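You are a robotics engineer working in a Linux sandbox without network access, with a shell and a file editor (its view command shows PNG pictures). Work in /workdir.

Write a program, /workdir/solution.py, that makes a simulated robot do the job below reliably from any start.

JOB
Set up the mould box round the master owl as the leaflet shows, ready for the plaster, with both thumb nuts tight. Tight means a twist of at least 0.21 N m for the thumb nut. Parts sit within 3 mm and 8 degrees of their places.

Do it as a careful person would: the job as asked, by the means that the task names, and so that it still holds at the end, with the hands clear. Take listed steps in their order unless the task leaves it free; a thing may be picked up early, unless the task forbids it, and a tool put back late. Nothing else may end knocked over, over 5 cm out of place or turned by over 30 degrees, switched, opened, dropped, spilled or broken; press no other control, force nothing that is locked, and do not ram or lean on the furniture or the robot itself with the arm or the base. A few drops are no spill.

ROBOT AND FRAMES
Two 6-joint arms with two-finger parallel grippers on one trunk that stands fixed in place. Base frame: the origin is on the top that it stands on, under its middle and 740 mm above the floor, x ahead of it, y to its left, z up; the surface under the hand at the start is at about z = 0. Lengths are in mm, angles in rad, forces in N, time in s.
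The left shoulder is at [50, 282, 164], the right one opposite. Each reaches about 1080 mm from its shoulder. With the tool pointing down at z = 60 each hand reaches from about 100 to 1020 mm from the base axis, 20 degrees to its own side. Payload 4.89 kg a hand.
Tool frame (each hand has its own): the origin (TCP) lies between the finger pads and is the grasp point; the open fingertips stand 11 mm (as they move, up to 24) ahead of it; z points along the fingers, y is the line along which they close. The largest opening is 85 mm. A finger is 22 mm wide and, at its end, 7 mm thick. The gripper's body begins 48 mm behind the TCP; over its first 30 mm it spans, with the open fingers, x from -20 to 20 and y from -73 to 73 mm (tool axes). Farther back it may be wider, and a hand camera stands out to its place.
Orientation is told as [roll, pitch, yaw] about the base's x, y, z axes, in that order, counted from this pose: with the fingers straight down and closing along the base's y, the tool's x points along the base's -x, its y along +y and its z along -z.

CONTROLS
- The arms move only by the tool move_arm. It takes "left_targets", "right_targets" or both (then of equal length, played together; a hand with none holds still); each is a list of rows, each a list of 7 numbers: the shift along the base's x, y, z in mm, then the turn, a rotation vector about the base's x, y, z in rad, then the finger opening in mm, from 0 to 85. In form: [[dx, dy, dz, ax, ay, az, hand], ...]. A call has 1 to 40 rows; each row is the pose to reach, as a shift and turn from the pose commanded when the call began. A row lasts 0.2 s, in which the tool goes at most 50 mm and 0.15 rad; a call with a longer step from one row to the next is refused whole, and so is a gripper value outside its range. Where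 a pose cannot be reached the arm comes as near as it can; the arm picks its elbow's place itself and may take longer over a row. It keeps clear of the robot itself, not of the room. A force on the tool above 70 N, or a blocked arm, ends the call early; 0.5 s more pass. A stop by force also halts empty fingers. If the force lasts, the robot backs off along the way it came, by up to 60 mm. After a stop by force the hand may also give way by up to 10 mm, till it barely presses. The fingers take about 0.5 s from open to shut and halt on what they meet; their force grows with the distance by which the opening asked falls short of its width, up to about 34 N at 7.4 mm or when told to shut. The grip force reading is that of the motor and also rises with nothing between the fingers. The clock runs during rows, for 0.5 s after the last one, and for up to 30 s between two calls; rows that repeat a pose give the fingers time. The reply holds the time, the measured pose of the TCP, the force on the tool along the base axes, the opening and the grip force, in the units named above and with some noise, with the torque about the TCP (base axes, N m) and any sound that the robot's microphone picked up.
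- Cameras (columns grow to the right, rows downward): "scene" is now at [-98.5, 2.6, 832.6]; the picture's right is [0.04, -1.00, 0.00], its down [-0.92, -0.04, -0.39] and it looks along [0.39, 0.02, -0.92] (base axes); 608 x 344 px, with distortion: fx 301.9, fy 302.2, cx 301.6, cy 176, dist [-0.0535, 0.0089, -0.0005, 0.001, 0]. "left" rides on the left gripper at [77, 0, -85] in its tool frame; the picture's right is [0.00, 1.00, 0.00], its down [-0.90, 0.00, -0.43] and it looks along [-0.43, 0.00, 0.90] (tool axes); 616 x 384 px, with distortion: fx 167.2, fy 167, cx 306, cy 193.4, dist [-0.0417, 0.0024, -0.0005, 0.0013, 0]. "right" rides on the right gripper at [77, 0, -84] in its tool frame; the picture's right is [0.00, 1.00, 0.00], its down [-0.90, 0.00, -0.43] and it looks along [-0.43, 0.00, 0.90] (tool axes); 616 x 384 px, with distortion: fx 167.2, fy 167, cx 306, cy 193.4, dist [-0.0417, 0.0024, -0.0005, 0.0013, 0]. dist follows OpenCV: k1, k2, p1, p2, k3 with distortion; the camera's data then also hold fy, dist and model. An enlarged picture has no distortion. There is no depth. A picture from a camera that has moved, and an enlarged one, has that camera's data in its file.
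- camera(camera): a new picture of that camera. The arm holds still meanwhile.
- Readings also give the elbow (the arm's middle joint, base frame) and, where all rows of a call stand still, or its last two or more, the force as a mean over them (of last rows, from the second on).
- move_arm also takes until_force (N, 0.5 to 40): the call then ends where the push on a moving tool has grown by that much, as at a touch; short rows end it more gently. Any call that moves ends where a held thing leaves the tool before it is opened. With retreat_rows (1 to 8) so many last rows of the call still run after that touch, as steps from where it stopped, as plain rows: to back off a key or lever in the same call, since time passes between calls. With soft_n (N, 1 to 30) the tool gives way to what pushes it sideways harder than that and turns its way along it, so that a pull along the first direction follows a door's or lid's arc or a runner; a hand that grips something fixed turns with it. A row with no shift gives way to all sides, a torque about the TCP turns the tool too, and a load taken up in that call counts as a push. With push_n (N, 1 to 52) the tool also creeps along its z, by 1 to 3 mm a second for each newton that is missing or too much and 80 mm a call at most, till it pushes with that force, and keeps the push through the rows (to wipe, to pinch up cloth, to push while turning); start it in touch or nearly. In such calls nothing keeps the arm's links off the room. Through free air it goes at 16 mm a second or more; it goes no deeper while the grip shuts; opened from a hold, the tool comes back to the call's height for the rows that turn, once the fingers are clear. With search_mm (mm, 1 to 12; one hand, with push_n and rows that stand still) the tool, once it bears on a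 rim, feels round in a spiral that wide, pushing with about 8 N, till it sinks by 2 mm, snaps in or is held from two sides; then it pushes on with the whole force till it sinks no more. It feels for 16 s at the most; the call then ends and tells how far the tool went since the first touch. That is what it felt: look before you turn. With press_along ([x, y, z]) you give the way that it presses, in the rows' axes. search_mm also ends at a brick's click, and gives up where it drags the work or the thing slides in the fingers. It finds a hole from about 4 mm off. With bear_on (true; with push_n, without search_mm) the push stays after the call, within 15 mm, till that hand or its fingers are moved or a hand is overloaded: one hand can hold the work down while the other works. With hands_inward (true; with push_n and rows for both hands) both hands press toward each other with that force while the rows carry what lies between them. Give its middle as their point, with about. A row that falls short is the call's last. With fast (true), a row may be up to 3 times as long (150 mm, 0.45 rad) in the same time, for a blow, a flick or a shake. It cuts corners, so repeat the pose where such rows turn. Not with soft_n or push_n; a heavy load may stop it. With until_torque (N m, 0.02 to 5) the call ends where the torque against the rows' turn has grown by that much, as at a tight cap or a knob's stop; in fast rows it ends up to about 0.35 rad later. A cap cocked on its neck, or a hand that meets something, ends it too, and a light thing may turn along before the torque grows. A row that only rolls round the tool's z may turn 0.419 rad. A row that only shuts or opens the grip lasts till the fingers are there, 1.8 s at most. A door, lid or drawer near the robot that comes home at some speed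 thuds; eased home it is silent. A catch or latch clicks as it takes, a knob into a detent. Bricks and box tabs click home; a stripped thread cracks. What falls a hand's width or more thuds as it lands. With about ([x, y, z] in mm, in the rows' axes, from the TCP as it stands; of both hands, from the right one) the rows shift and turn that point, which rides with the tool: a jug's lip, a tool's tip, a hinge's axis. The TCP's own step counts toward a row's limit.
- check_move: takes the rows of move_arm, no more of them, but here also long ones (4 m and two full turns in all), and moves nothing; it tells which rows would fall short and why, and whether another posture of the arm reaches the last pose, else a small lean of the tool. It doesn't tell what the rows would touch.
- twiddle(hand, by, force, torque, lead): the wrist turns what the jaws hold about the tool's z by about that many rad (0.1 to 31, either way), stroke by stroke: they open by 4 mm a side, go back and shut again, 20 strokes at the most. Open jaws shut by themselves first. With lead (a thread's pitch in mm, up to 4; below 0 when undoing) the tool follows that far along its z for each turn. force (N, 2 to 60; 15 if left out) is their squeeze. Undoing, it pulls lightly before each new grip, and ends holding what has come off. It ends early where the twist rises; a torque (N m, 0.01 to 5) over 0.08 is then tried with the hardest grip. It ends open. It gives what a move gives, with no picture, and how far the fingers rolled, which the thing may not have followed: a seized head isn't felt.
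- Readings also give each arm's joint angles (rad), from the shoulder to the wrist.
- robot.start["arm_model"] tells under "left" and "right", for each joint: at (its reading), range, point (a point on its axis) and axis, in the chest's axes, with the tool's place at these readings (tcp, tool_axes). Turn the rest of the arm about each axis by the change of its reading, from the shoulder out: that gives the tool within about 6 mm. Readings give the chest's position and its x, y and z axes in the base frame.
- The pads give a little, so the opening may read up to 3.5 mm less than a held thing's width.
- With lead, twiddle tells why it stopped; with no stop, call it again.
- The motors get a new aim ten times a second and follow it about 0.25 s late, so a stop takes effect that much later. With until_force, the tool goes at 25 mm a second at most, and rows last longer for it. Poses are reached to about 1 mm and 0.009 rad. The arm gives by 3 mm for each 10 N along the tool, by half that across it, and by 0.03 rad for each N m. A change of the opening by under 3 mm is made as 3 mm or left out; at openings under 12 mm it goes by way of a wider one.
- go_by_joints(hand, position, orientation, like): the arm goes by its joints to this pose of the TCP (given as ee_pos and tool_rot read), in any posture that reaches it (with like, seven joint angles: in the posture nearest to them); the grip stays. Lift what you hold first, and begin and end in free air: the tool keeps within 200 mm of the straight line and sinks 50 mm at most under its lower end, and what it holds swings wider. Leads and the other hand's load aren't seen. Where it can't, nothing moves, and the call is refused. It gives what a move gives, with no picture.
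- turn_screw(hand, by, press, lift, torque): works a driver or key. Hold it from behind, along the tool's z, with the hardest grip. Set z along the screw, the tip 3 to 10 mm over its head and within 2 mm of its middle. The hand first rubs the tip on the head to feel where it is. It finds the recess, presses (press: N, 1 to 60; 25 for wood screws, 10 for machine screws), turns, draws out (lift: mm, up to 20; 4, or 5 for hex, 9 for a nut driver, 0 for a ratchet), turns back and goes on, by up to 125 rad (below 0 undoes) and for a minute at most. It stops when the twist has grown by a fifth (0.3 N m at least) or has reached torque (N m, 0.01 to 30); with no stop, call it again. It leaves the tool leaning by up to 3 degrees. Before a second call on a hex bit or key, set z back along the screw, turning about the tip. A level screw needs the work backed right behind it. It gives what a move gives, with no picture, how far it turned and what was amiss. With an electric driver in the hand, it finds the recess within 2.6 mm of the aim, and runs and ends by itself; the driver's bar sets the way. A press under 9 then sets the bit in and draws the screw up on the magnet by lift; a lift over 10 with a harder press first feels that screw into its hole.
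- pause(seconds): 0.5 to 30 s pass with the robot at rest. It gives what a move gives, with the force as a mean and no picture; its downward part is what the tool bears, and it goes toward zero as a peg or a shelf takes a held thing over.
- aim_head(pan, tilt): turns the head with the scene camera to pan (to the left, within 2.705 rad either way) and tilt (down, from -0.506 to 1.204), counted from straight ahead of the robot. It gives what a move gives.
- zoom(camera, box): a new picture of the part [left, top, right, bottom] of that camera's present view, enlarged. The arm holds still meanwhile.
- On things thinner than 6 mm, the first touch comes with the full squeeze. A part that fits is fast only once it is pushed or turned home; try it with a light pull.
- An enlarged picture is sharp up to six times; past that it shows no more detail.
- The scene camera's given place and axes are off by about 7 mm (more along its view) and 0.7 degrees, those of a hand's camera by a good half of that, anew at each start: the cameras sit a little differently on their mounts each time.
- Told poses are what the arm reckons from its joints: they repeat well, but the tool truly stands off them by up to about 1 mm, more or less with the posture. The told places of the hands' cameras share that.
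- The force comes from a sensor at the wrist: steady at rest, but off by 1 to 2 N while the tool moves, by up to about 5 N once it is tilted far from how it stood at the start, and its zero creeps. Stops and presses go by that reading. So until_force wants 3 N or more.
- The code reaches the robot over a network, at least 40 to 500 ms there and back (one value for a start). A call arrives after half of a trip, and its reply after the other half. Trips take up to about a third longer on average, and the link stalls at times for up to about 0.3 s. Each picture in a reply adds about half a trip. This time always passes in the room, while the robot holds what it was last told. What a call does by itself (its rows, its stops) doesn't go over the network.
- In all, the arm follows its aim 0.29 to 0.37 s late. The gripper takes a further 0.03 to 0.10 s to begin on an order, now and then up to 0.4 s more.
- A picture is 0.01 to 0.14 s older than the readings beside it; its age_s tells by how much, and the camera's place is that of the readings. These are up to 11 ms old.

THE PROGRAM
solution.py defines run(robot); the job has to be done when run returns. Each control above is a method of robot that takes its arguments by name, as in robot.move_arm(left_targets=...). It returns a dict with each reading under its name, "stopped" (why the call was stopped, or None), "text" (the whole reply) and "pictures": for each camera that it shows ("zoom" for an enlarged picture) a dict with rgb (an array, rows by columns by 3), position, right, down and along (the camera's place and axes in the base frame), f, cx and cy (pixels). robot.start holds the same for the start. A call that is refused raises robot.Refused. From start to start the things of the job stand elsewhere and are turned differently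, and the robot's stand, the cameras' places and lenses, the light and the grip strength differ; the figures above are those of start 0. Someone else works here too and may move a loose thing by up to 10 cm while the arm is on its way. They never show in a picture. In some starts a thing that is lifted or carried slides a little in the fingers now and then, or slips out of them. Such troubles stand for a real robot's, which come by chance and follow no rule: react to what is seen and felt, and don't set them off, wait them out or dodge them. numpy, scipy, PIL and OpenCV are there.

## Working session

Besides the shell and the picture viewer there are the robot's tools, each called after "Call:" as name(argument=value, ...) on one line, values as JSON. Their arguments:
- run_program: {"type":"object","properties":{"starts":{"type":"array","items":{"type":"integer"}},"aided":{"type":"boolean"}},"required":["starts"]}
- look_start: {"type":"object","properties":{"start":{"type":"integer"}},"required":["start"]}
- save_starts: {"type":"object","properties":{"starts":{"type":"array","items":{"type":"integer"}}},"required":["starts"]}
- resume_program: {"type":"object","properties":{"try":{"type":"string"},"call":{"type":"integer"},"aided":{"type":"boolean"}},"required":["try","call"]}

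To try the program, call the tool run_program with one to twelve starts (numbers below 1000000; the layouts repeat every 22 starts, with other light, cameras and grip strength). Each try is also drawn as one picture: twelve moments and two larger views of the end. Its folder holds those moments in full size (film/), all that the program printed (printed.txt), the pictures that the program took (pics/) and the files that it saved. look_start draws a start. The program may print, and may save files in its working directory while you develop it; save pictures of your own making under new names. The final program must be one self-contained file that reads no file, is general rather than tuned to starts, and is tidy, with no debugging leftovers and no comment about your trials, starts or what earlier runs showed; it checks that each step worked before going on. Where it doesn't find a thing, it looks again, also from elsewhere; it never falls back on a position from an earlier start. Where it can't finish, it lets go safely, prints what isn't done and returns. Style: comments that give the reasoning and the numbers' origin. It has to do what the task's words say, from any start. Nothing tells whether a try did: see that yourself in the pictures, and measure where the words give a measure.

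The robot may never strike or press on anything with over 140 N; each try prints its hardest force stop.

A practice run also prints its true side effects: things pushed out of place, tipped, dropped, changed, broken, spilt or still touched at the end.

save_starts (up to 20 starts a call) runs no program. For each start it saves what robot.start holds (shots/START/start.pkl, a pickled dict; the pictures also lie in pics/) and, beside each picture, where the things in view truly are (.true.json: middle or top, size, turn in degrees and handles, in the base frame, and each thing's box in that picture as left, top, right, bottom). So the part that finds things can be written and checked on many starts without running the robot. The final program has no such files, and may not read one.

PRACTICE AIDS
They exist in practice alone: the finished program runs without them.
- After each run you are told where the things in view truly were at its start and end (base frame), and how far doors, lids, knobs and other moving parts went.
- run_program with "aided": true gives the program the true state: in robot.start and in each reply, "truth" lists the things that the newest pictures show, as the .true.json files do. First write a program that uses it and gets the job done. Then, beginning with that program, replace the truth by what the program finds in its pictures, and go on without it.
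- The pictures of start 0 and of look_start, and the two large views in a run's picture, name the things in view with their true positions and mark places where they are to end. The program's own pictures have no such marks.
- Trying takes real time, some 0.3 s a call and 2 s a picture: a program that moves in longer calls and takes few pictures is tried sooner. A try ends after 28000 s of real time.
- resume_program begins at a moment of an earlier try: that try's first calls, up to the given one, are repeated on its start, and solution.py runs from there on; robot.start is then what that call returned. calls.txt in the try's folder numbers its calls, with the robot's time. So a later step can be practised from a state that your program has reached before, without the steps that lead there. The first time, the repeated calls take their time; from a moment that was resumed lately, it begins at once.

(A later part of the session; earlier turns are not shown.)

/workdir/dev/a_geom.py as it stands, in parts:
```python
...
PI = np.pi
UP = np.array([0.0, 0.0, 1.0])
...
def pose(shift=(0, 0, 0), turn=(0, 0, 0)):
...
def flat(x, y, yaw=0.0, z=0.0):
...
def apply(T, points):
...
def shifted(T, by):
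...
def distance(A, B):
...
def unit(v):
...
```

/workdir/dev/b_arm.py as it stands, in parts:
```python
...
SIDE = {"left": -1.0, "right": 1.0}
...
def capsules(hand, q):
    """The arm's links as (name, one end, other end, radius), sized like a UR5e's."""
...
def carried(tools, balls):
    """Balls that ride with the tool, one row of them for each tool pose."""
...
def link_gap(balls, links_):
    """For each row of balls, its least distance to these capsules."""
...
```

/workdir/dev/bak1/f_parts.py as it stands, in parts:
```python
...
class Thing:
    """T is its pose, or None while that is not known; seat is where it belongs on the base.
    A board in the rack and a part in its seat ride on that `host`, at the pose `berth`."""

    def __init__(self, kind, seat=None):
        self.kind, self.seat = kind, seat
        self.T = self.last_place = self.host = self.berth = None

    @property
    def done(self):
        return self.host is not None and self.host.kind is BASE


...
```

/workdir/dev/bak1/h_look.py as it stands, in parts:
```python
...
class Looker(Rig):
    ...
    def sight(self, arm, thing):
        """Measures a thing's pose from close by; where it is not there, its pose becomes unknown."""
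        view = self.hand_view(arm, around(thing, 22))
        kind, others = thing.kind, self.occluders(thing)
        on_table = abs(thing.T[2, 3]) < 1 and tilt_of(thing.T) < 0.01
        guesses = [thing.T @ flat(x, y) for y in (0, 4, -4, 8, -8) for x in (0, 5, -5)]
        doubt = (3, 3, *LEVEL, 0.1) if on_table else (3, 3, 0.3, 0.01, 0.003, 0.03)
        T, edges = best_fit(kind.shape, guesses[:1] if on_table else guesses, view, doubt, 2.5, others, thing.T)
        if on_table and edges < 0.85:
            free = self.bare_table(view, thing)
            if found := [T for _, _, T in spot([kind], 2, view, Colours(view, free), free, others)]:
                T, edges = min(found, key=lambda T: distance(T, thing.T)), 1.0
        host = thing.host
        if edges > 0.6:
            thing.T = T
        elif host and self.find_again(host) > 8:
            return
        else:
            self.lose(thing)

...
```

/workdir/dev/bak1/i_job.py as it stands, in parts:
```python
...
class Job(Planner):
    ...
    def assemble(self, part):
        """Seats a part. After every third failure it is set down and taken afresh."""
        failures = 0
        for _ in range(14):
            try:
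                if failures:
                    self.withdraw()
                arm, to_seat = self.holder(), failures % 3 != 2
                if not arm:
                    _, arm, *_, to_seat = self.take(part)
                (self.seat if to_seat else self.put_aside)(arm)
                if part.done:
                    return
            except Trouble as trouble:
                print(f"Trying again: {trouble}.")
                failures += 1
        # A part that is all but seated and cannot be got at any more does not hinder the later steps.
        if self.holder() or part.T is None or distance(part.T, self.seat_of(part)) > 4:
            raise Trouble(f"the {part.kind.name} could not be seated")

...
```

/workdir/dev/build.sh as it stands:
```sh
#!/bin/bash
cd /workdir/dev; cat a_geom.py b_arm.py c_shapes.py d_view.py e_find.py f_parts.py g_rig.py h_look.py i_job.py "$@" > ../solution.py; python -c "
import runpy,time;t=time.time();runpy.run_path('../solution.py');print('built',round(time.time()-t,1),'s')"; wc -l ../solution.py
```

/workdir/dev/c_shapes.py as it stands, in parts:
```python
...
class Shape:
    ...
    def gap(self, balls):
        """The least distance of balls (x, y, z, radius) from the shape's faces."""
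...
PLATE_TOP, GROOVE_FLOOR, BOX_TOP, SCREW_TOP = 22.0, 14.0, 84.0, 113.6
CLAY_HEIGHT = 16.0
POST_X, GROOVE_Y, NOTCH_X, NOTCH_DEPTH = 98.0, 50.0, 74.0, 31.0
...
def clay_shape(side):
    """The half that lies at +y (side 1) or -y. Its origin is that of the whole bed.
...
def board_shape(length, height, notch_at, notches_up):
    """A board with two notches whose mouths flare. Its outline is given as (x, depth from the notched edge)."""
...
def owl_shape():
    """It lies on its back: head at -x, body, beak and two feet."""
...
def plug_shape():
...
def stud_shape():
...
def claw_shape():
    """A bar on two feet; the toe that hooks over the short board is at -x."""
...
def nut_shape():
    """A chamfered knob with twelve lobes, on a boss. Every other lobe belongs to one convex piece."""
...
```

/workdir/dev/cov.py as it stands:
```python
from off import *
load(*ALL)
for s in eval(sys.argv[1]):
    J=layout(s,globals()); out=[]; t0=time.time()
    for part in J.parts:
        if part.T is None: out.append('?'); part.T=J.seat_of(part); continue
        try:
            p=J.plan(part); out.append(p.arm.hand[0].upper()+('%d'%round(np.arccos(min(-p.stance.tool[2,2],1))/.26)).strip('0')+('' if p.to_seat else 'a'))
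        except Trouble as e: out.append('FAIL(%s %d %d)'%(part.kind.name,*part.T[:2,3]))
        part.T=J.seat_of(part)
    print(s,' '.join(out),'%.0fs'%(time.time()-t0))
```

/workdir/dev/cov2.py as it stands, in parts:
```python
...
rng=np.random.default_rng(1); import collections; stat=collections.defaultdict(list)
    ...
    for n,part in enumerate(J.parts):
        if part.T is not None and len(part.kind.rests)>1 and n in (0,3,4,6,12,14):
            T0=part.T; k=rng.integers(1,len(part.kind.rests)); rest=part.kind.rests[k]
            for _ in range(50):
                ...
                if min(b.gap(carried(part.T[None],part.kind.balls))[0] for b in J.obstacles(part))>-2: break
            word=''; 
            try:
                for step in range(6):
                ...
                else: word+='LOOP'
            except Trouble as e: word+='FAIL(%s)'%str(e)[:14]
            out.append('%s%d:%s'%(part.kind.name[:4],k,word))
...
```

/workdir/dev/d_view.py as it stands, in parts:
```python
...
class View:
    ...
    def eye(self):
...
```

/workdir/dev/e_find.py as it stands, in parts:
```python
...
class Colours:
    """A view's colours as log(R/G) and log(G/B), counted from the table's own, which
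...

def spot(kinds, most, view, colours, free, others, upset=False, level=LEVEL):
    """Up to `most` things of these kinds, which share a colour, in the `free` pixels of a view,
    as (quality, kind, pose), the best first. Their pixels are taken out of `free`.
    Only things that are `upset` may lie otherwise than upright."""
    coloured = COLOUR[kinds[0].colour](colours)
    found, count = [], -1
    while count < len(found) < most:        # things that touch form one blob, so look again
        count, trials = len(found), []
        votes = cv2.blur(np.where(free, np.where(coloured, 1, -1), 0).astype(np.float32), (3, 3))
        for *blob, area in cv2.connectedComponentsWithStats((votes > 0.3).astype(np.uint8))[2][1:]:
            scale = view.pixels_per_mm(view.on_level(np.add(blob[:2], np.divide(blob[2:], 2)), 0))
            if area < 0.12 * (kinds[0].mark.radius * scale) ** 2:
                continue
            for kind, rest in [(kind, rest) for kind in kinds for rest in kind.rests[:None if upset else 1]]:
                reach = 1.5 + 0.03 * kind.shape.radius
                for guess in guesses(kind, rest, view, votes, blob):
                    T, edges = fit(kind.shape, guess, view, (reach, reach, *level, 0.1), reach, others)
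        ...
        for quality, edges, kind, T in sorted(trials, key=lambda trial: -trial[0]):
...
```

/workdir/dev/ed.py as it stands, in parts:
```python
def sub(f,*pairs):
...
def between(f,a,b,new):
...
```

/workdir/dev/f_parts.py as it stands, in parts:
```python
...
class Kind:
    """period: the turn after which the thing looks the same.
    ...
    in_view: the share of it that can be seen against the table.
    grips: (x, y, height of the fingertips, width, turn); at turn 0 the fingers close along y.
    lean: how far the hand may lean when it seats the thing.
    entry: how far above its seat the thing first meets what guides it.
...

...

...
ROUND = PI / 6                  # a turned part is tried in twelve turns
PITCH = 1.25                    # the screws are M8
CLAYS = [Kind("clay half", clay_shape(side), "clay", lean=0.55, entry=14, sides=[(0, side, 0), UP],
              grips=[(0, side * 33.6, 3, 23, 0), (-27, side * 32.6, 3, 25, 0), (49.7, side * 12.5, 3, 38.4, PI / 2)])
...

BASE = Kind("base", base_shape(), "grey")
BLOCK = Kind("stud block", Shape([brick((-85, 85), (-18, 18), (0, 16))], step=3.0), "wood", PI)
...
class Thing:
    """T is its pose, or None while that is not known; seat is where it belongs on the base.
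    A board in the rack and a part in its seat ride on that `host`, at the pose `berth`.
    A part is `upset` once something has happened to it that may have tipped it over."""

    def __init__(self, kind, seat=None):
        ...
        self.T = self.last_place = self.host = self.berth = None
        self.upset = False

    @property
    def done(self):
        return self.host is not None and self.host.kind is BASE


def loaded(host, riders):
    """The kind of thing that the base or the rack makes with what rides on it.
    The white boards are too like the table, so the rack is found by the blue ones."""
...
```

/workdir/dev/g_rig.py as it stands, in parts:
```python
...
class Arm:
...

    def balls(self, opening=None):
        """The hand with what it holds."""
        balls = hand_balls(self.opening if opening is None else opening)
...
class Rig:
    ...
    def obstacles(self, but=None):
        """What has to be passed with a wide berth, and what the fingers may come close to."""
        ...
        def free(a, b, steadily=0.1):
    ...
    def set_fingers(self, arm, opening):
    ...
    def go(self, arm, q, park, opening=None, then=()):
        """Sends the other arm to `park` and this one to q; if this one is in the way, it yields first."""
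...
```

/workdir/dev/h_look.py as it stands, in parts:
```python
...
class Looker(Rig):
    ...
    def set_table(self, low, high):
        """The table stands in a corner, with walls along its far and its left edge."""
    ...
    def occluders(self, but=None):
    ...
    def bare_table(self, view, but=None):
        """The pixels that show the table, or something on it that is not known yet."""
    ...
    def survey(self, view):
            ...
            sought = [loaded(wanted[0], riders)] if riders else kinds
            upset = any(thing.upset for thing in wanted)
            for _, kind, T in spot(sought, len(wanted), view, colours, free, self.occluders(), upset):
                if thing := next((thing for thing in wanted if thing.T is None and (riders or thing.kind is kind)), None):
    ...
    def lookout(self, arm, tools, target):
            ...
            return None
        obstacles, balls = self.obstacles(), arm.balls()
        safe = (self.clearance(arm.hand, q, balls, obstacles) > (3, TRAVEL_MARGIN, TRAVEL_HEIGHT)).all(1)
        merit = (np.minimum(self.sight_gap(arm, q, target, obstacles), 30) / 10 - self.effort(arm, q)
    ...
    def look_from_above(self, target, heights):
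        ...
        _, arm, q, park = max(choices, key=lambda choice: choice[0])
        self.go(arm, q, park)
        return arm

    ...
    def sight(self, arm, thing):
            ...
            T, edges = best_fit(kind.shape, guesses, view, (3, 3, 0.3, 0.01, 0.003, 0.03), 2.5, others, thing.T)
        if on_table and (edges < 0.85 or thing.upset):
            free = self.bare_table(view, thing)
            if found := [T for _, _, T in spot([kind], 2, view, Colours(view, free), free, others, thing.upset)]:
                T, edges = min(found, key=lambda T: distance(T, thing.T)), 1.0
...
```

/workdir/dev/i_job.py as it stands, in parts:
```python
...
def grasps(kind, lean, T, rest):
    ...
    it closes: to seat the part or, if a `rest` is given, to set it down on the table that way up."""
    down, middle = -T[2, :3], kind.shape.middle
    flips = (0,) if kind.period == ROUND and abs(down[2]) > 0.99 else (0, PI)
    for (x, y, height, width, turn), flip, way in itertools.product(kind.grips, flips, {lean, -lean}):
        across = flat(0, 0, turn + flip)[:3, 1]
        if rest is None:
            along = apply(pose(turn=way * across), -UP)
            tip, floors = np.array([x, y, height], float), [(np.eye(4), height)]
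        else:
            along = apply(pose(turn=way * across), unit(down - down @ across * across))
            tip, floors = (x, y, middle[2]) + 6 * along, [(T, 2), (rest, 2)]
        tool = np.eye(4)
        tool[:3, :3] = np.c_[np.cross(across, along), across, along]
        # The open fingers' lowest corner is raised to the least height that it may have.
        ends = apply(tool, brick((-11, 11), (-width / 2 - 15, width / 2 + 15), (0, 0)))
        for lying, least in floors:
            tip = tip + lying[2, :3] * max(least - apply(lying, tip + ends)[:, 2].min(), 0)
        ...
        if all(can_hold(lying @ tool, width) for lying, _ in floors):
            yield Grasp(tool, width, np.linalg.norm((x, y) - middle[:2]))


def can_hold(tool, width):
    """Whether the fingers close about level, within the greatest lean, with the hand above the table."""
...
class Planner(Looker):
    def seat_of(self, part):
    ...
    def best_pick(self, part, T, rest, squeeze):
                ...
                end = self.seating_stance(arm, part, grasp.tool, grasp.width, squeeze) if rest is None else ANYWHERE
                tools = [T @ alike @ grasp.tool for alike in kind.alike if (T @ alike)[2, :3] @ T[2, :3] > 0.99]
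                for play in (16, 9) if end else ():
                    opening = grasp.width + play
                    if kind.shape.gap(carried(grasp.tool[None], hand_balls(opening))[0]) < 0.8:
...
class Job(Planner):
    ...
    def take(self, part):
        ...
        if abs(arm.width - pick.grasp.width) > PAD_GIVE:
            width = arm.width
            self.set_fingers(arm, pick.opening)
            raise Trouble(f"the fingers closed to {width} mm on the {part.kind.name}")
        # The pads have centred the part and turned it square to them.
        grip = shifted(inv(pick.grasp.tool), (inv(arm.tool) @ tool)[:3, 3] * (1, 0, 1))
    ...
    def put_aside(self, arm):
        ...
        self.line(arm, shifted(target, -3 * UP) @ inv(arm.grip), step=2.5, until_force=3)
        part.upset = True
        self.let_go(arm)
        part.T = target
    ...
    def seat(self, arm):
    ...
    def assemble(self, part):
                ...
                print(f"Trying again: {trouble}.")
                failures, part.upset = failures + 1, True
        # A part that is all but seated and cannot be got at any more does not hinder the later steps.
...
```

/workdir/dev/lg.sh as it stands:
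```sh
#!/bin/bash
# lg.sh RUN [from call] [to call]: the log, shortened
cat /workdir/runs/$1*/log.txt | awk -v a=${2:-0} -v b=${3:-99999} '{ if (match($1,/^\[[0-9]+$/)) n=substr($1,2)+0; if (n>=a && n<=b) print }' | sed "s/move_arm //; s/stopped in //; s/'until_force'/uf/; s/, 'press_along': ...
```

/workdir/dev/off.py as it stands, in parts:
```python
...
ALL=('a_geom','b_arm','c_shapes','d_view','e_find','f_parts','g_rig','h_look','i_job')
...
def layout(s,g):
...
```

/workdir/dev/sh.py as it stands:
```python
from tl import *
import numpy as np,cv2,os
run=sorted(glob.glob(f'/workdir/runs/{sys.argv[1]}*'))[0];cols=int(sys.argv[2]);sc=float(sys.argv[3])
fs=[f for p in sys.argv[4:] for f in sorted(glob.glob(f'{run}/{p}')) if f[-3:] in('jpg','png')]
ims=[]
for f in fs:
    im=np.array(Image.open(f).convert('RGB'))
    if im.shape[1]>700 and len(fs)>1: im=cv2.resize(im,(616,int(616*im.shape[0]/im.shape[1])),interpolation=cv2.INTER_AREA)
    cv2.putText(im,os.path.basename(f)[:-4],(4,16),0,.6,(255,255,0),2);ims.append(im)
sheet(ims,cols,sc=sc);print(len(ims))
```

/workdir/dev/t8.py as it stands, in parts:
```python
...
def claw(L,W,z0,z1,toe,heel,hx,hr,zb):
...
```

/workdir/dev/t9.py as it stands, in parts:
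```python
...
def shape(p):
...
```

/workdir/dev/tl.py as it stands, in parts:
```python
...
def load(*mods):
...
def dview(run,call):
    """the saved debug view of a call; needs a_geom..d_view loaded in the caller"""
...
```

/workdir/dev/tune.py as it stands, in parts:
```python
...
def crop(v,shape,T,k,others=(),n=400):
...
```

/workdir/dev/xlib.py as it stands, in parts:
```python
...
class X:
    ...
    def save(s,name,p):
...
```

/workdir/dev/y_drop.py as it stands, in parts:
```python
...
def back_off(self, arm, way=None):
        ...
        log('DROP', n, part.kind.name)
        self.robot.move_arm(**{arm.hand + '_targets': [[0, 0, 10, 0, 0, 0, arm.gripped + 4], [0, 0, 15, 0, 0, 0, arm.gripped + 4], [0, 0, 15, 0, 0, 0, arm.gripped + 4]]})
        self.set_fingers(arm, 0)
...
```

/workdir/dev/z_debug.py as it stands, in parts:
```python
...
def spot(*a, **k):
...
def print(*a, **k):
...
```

```bash
cd /workdir/dev; f() { awk "/DROP $2/{f=1} f" ../runs/$1/log.txt | grep -v " base (\| route \|free place" | sed "s/move_arm //; s/'until_force'/uf/; s/   */ /g; s/'open.*\], //" | cut -c1-150 | head -$3; }; grep -A3 "DROP [0-3]" ../runs/022_start27/log.txt | grep "survey\|DROP" | cut -c1-120; f 022_start27 4 42; echo; f 022_start30 3 42
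```

```text
[77 79s] DROP 0 clay half
[112 127s] DROP 1 clay half
[149 174s] DROP 2 owl
[188 223s] DROP 3 plug
[249 300s] DROP 4 stud
[251 302s] TROUBLE the stud slipped out of the hand
[252 305s] {uf: 15} z 157.10 F [0.1, 0.4, -0.8] M [-0.06, -0.01, -0.04] w 0.0 | 
[252 305s] look_at [ 510.06 -247.2 0. ]
[255 306s] survey 0.3s found [('stud', 464, -203)] missing []
[255 306s] TROUBLE no hand can get at the stud
[255 306s] plan 1.0s 4 stud [ 464. -203. 7.] None
[255 306s] TROUBLE no hand can get at the stud
[255 306s] plan 1.0s 4 stud [ 464. -203. 7.] None
[255 306s] TROUBLE no hand can get at the stud
[255 306s] plan 1.0s 4 stud [ 464. -203. 7.] None
[255 306s] TROUBLE no hand can get at the stud
[255 306s] plan 1.0s 4 stud [ 464. -203. 7.] None
[255 306s] TROUBLE no hand can get at the stud
[255 306s] plan 1.0s 4 stud [ 464. -203. 7.] None
[255 306s] TROUBLE no hand can get at the stud
[255 306s] plan 0.9s 4 stud [ 464. -203. 7.] None
[255 306s] TROUBLE no hand can get at the stud
[255 306s] plan 1.0s 4 stud [ 464. -203. 7.] None
[255 306s] TROUBLE no hand can get at the stud
[255 306s] plan 1.0s 4 stud [ 464. -203. 7.] None
[255 306s] TROUBLE no hand can get at the stud
[255 306s] plan 1.0s 4 stud [ 464. -203. 7.] None
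[255 306s] TROUBLE no hand can get at the stud
[255 306s] plan 1.1s 4 stud [ 464. -203. 7.] None
[255 306s] TROUBLE no hand can get at the stud
[255 306s] plan 1.1s 4 stud [ 464. -203. 7.] None
[255 306s] TROUBLE no hand can get at the stud
[255 306s] plan 1.0s 4 stud [ 464. -203. 7.] None
[255 306s] TROUBLE no hand can get at the stud
[255 306s] plan 1.0s 4 stud [ 464. -203. 7.] None
[255 306s] TROUBLE the stud could not be seated
[259 329s] END 329 s xxxx............

[202 324s] DROP 3 plug
[204 327s] TROUBLE the plug slipped out of the hand
[205 330s] {uf: 15} z 146.30 F [-0.2, 0.9, 0.1] M [-0.1, 0.0, 0.02] w 0.0 | 
[205 330s] look_at [ 185.3 -371.31 0. ]
[208 334s] survey 0.5s found [] missing ['plug']
[223 346s] survey 0.4s found [] missing ['plug']
[223 346s] look_at [ 172.25 -432.43 0. ]
[226 357s] survey 0.5s found [('plug', 190, -407)] missing []
[226 357s] TROUBLE no hand can get at the plug
[226 357s] plan 0.8s 3 plug [ 190. -407. 18.] None
[226 357s] TROUBLE no hand can get at the plug
[226 357s] plan 0.8s 3 plug [ 190. -407. 18.] None
[226 357s] TROUBLE no hand can get at the plug
[226 357s] plan 0.8s 3 plug [ 190. -407. 18.] None
[226 357s] TROUBLE no hand can get at the plug
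[226 357s] plan 0.8s 3 plug [ 190. -407. 18.] None
[226 357s] TROUBLE no hand can get at the plug
[226 357s] plan 0.8s 3 plug [ 190. -407. 18.] None
[226 357s] TROUBLE no hand can get at the plug
[226 357s] plan 0.8s 3 plug [ 190. -407. 18.] None
[226 357s] TROUBLE no hand can get at the plug
[226 357s] plan 0.8s 3 plug [ 190. -407. 18.] None
[226 357s] TROUBLE no hand can get at the plug
[226 357s] plan 0.8s 3 plug [ 190. -407. 18.] None
[226 357s] TROUBLE no hand can get at the plug
[226 357s] plan 0.8s 3 plug [ 190. -407. 18.] None
[226 357s] TROUBLE no hand can get at the plug
[226 357s] plan 0.8s 3 plug [ 190. -407. 18.] None
[226 357s] TROUBLE no hand can get at the plug
[226 357s] plan 0.8s 3 plug [ 190. -407. 18.] None
[226 357s] TROUBLE no hand can get at the plug
[226 357s] plan 0.8s 3 plug [ 190. -407. 18.] None
[226 357s] TROUBLE no hand can get at the plug
[226 357s] plan 0.8s 3 plug [ 190. -407. 18.] None
[226 357s] TROUBLE the plug could not be seated
[228 373s] END 373 s xxx.............
```

```bash
cd /workdir/dev; cat > dl.sh <<'EOF'
#!/bin/bash
# dl.sh RUN [from] [to]: the recovery story only
./lg.sh $1 $2 $3 | grep "DROP\|TROUBLE\|survey\|sight\|plan\|CHECK \|look_at\|free place\| held \| grip \|Error" | grep -v "slipped out" | sed "s/'open.*\], //; s/off seat.*//; s/ [0-9]*s\]/]/; s/plan [0-9.]*s/plan/; s/'//g" | awk '{k=$0; sub(/^[^ ]* /,"",k); if (k!=a && k!=b) print; b=a; a=k}' | cut -c1-140
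EOF
chmod +x dl.sh; ./dl.sh 022_start27 70 250 | grep -v " held\| grip\| plan"; python sh.py 022_start27 2 1.0 'd255*.jpg' ; cp /tmp/a.png /tmp/b.png; python sh.py 022_start30 2 1.0 'd208*.jpg' 'd226*.jpg' 'film/11*'; python -c "
from PIL import Image
a=Image.open('/tmp/a.png');b=Image.open('/tmp/b.png').crop((0,0,616,384));a.paste(b,(616,a.size[1]//2));a.save('/tmp/a.png')"
```

```text
[72] sight clay half (1.41 1.84 -0.00 | -0 -0 1)[-0. 0. -1.] q 1.00
[77] DROP 0 clay half
[80] look_at [120.78 -15.41 0. ]
[83] survey 1.1s found [(clay half, 119, -16)] missing []
[86] sight clay half (-0.66 0.11 0.00 | -0 -0 1)[-0. -0. -1.] q 0.92
[104] CHECK 0 clay half True (-0.21 -0.35 0.45 | 1 -4 -2) e 0.95
[107] sight clay half (-2.38 0.17 -0.00 | 0 -0 1)[-0. -0. -1.] q 0.99
[112] DROP 1 clay half
[115] look_at [ 9.12 -172.4 0. ]
[118] survey 1.0s found [(clay half, 8, -173)] missing []
[121] sight clay half (0.28 -0.45 0.00 | -0 0 0)[ 0. 0. -1.] q 0.89
[141] CHECK 1 clay half True (-0.24 0.00 0.04 | 2 -1 12) e 0.96
[144] sight owl (1.37 -2.32 -0.00 | -0 0 -10)[ 0. 0. -1.] q 0.85
[149] DROP 2 owl
[152] look_at [ 265.82 -226.83 0. ]
[155] survey 0.2s found [(owl, 268, -228)] missing []
[158] sight owl (-0.86 -0.14 -0.00 | -0 0 -4)[ 0. 0. -1.] q 0.84
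[176] CHECK 2 owl True (0.12 -0.61 -0.22 | -5 9 6) e 0.81
[183] sight plug (-0.74 0.45 -0.00 | -0 0 -1)[ 0. 0. -1.] q 1.00
[188] DROP 3 plug
[191] look_at [ 200.23 -349.22 0. ]
[194] survey 0.5s found [] missing [plug]
[209] survey 0.4s found [] missing [plug]
[209] look_at [ 164.33 -374.26 0. ]
[212] survey 0.6s found [(plug, 184, -357)] missing []
[221] sight plug (-0.89 -2.04 -0.00 | -0 0 0)[ 0. 0. -1.] q 0.98
[239] CHECK 3 plug True (0.57 0.20 0.08 | 16 1 13) e 0.97
[244] sight stud (0.66 -0.25 -0.00 | -0 0 -11)[ 0. 0. -1.] q 0.96
[249] DROP 4 stud
1
3
```

View /tmp/a.png

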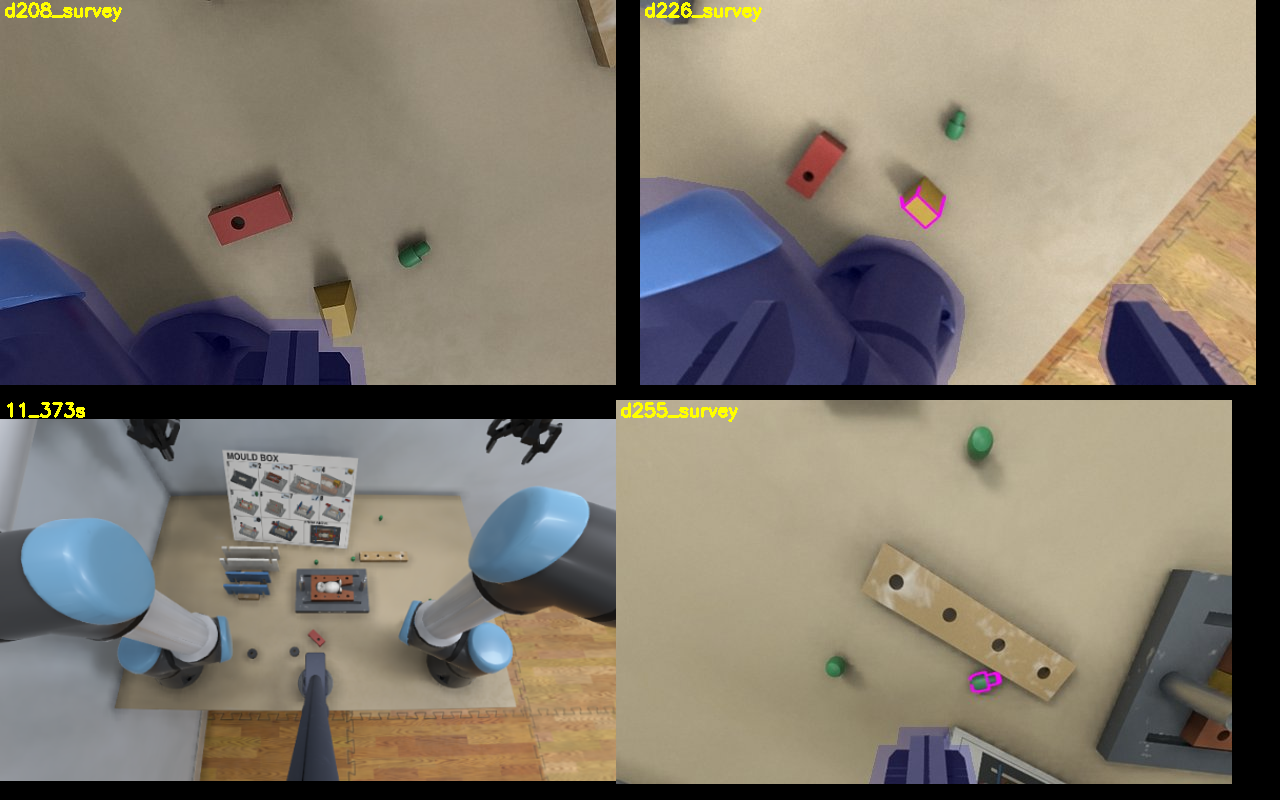

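```bash
cd /workdir/dev; cat > rests.py <<'EOF'
# does a close view mistake an upright part for a tipped one?
from off import *
import collections
load(*ALL)
J=layout(0,globals()); D=collections.defaultdict(list)
for f in sorted(sum([glob.glob(f'../runs/{r}*/d*_sight_*.pkl') for r in sys.argv[1:]],[])):
    v,d=dview(f.split('/')[2],int(f.split('/')[3][1:4])); i=d['focus'][0]; t=J.things[i]
    for th,(n,T) in zip(J.things,d['things']): th.T=T
    if t.T is None or len(t.kind.rests)<2: continue
    J.set_table((-140,-700),(760,700)); free=J.bare_table(v,t); c=Colours(v,free); rests=t.kind.rests; q=[]
    for r in rests:
        t.kind.rests=[r]; s=[x for x in spot([t.kind],2,v,c,free.copy(),J.occluders(t)) if distance(x[2],t.T)<60]; q.append(s[0][0] if s else 0)
    t.kind.rests=rests; k=int(np.argmax([r[2,:3]@t.T[2,:3] for r in rests])); m=q[k]-max(np.delete(q,k)); D[t.kind.name,k].append((q[k],m))
    if m<0.06: print(f[8:],k,np.array(q),flush=True)
for k,v in D.items(): v=np.array(v); print(k,len(v),'q mean/min',v[:,0].mean().round(2),v[:,0].min().round(2),'margin mean/min',v[:,1].mean().round(2),v[:,1].min().round(2))
EOF
time python rests.py 020 021_start2 021_start30 022
```

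```text
020_start11/d091_sight_clay_half.pkl 0 [0 0 0]
020_start6/d108_sight_clay_half.pkl 0 [0 0 0]
020_start6/d158_sight_plug.pkl 0 [0 0 0 0]
('clay half', 0) 35 q mean/min 0.86 0.0 margin mean/min 0.48 0.0
('plug', 0) 17 q mean/min 0.89 0.0 margin mean/min 0.73 0.0
('stud', 0) 44 q mean/min 0.95 0.93 margin mean/min 0.45 0.24
('claw', 0) 19 q mean/min 0.97 0.91 margin mean/min 0.64 0.2
('thumb nut', 0) 22 q mean/min 0.84 0.78 margin mean/min 0.84 0.78
real	1m17.081s
user	1m23.232s
sys	0m1.140s
```

```bash
cd /workdir/dev; cat > /tmp/p.py <<'EOF'
from ed import *
sub('f_parts.py',
'''    A board in the rack and a part in its seat ride on that `host`, at the pose `berth`.
    A part is `upset` once something has happened to it that may have tipped it over."""
''','''    A board in the rack and a part in its seat ride on that `host`, at the pose `berth`."""
''','''        self.upset = False
''','',
'''    grips: (x, y, height of the fingertips, width, turn); at turn 0 the fingers close along y.
''','''    grips: (x, y, least height of the fingertips in the seat, width, the axis along which they close).
''')
between('f_parts.py','CLAYS = [','BASE = Kind','''X, Y, Z = np.eye(3)
CLAYS = [Kind("clay half", clay_shape(s), "clay", lean=0.55, entry=14, sides=[s * Y, Z],
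              grips=[(0, s * 33.6, 3, 23, Y), (-27, s * 32.6, 3, 25, Y), (49.7, s * 12.5, 3, 38.4, X),
                     (0, s * 33.6, 0, CLAY_HEIGHT, Z)])
         for s in (1, -1)]
# The fingertips have to stay above the clay, so the owl falls the last few millimetres.
OWL = Kind("owl", owl_shape(), "white", entry=16, drop=6.5, grips=[(9, 0, 10, 39.2, Y)])
# The plug is the same upside down, so one of its slanting sides stands for both.
PLUG = Kind("plug", plug_shape(), "yellow", entry=16, sides=[(-6.8, 36.6, 0), X, -X],
            grips=[(-4, 0, 17.5, 25.4, Y), (0, 0, 17.5, 36.6, X), (0, 0, 0, 26, Z)])
STUD = Kind("stud", stud_shape(), "green", ROUND, entry=10.2, sides=[X, Z],
            grips=[(0, 0, 11.7, 14.8, Y), (0, 0, 0, 22.8, Z)])
LONG_BOARD = Kind("long board", board_shape(190, 70, NOTCH_X, True), "white", PI, lean=0.55, entry=24,
                  grips=[(x, 0, 48, 8, Y) for x in (0, 35)])
# Gripped in its middle, a short board would put a finger too near the post.
SHORT_BOARD = Kind("short board", board_shape(140, 62, GROOVE_Y, False), "blue", PI, lean=0.55, entry=62,
                   grips=[(26, 0, 40, 8, Y)])
CLAW = Kind("claw", claw_shape(), "red", lean=0.27, entry=SCREW_TOP - BOX_TOP + 6, sides=[Y, -Y, X, -X, Z],
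            grips=[(3, 0, 7.5, 24, Y), (0, 0, 7.5, 54, X)])
# A nut slides down its screw until the thread takes it, six turns above the claw.
NUT = Kind("thumb nut", nut_shape(), "black", ROUND, entry=SCREW_TOP - 95, drop=6 * PITCH,
           sides=[(6.4, 0, -5.5), X, Z], grips=[(0, 0, 6.5, 29.1, Y), (0, 0, 0, 17.4, Z)])

''')
sub('e_find.py','upset=False','tipped=False','Only things that are `upset` may lie otherwise than upright.','With `tipped`, they may lie otherwise than upright.','None if upset else 1','None if tipped else 1')
sub('h_look.py','''            upset = any(thing.upset for thing in wanted)
''','''            tipped = any(thing.last_place is not None for thing in wanted)      # all things start upright
''','self.occluders(), upset):','self.occluders(), tipped):',
'if on_table and (edges < 0.85 or thing.upset):','if on_table and edges < 0.85:','others, thing.upset)]','others, tipped=True)]',
'obstacles, balls = self.obstacles(), arm.balls()\n        safe','obstacles, balls = self.obstacles(), arm.balls(arm.widest)\n        safe',
'''        self.go(arm, q, park)
''','''        self.go(arm, q, park, arm.widest)
''')
sub('g_rig.py','''    def balls(self, opening=None):
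''','''    @property
    def widest(self):
        """The opening at which the fingers hide least of the picture."""
        return self.opening if self.held else 85.0

    def balls(self, opening=None):
''')
between('i_job.py','    down, middle = -T[2, :3]','        tool = np.eye(4)\n','''    down, middle = -T[2, :3], kind.shape.middle
    flips = (1,) if kind.period == ROUND and abs(down[2]) > 0.99 else (1, -1)
    # A part that is only to be got out of a tight place may be taken by the pads' edges.
    shifts = (0, 7, -7) if rest is not None and lies_alike(T, rest) else (0,)
    for (x, y, height, width, axis), flip, turn, shift in itertools.product(kind.grips, flips, {lean, -lean}, shifts):
        across = flip * axis
        if abs(across @ down) > 0.3:
            continue
        if rest is None:
            along = apply(pose(turn=turn * across), -UP)
            tip, floors = np.array([x, y, height], float), [(np.eye(4), height)]
        else:
            along = apply(pose(turn=turn * across), unit(down - down @ across * across))
            tip, floors = (x, y, middle[2]) + 6 * along + shift * np.cross(across, down), [(T, 2), (rest, 2)]
''')
sub('i_job.py','np.linalg.norm((x, y) - middle[:2]))\n','np.linalg.norm((x, y) - middle[:2]) + 4 * abs(shift))\n',
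'def can_hold(','''def lies_alike(A, B):
    return A[2, :3] @ B[2, :3] > 0.99


def can_hold(''',
'if (T @ alike)[2, :3] @ T[2, :3] > 0.99]','if lies_alike(T @ alike, T)]',
'''                for play in (16, 9) if end else ():
''','''                for play in ((16, 9, 5) if squeeze else (16, 9)) if end else ():
''',
'''        part.upset = True
''','','failures, part.upset = failures + 1, True','failures += 1',
'''            width = arm.width
            self.set_fingers(arm, pick.opening)
''','''            width = arm.width
            self.mishaps.append((arm, tool))
            self.set_fingers(arm, pick.opening)
''')
sub('cov2.py','''            word=''; 
''','''            if len(sys.argv)>2:     # slide on until something is touched
                way=flat(0,0,rng.uniform(0,7))[:3,0]; O=J.obstacles(part); feet=[l for h in SIDE for l in capsules(h,np.zeros(6))[:1]]
                for _ in range(int(sys.argv[2])):
                    B=carried(part.T[None],np.c_[part.kind.shape.cloud,np.zeros(len(part.kind.shape.cloud))])
                    if min(*(b.gap(B)[0] for b in O),link_gap(B,feet)[0])<1: break
                    part.T=shifted(part.T,way)
                else: part.T=J.seat_of(part); continue
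            word=''; where=part.T[:2,3].copy()
''',"word+='FAIL(%s)'%str(e)[:14]","word+='FAIL(%s %d %d)'%(str(e)[:7],*where)","n in (0,3,4,6,12,14)","n in (3,4,5,6,7,12,14)","k=rng.integers(1,len(part.kind.rests))","k=1 if part.kind is STUD else rng.integers(1,len(part.kind.rests))")
EOF
PYTHONPATH=.:$PYTHONPATH python /tmp/p.py; python cov.py 'range(4)'; (python cov2.py 'range(6)' 100 > /tmp/o1 &  python cov2.py 'range(6,12)' 100 > /tmp/o2; wait); cat /tmp/o1 /tmp/o2
```

```text
0 R L R L R R R R L L R R L L1 R L 12s
1 L R1 R L1a R L R L ? ? ? ? R L R R 8s
2 L L L R L R L L L L L R R R R L 8s
3 R R R L R L R R L L L L R L R ? 6s
0 stud1:R0>1 R2>0 R0 | stud1:R2>0 L0 | thum1:FAIL(no hand 209 167) 11s
1 stud1:L2>0 R0 | claw1:R0>1 R2>0 R0 3s
2 stud1:R0>1 R2>0 R0 1s
3 stud1:R0>1 L2>0 R0 | stud1:R0>1 L2>0 R0 6s
4 stud1:L0>1 L2>0 L0 | stud1:L0>1 R2>0 R0 6s
5 stud1:R0>1 L2>0 R0 2s
6 stud1:L2>0 L0 | thum1:R0>0 R0 6s
7 plug3:L2>0 R0 | stud1:R0>1 R2>0 R0 3s
8 stud1:FAIL(no hand 393 4) 11s
9 stud1:R0>1 L2>0 L0 3s
10 plug1:R2>1 R2>0 L0 | stud1:R2>0 L0 | stud1:L0>1 L2>0 L0 16s
11 stud1:L0>1 L2>0 R0 | stud1:L2>0 R0 | thum3:L2>2 L3>1 L2>0 L0 7s
```

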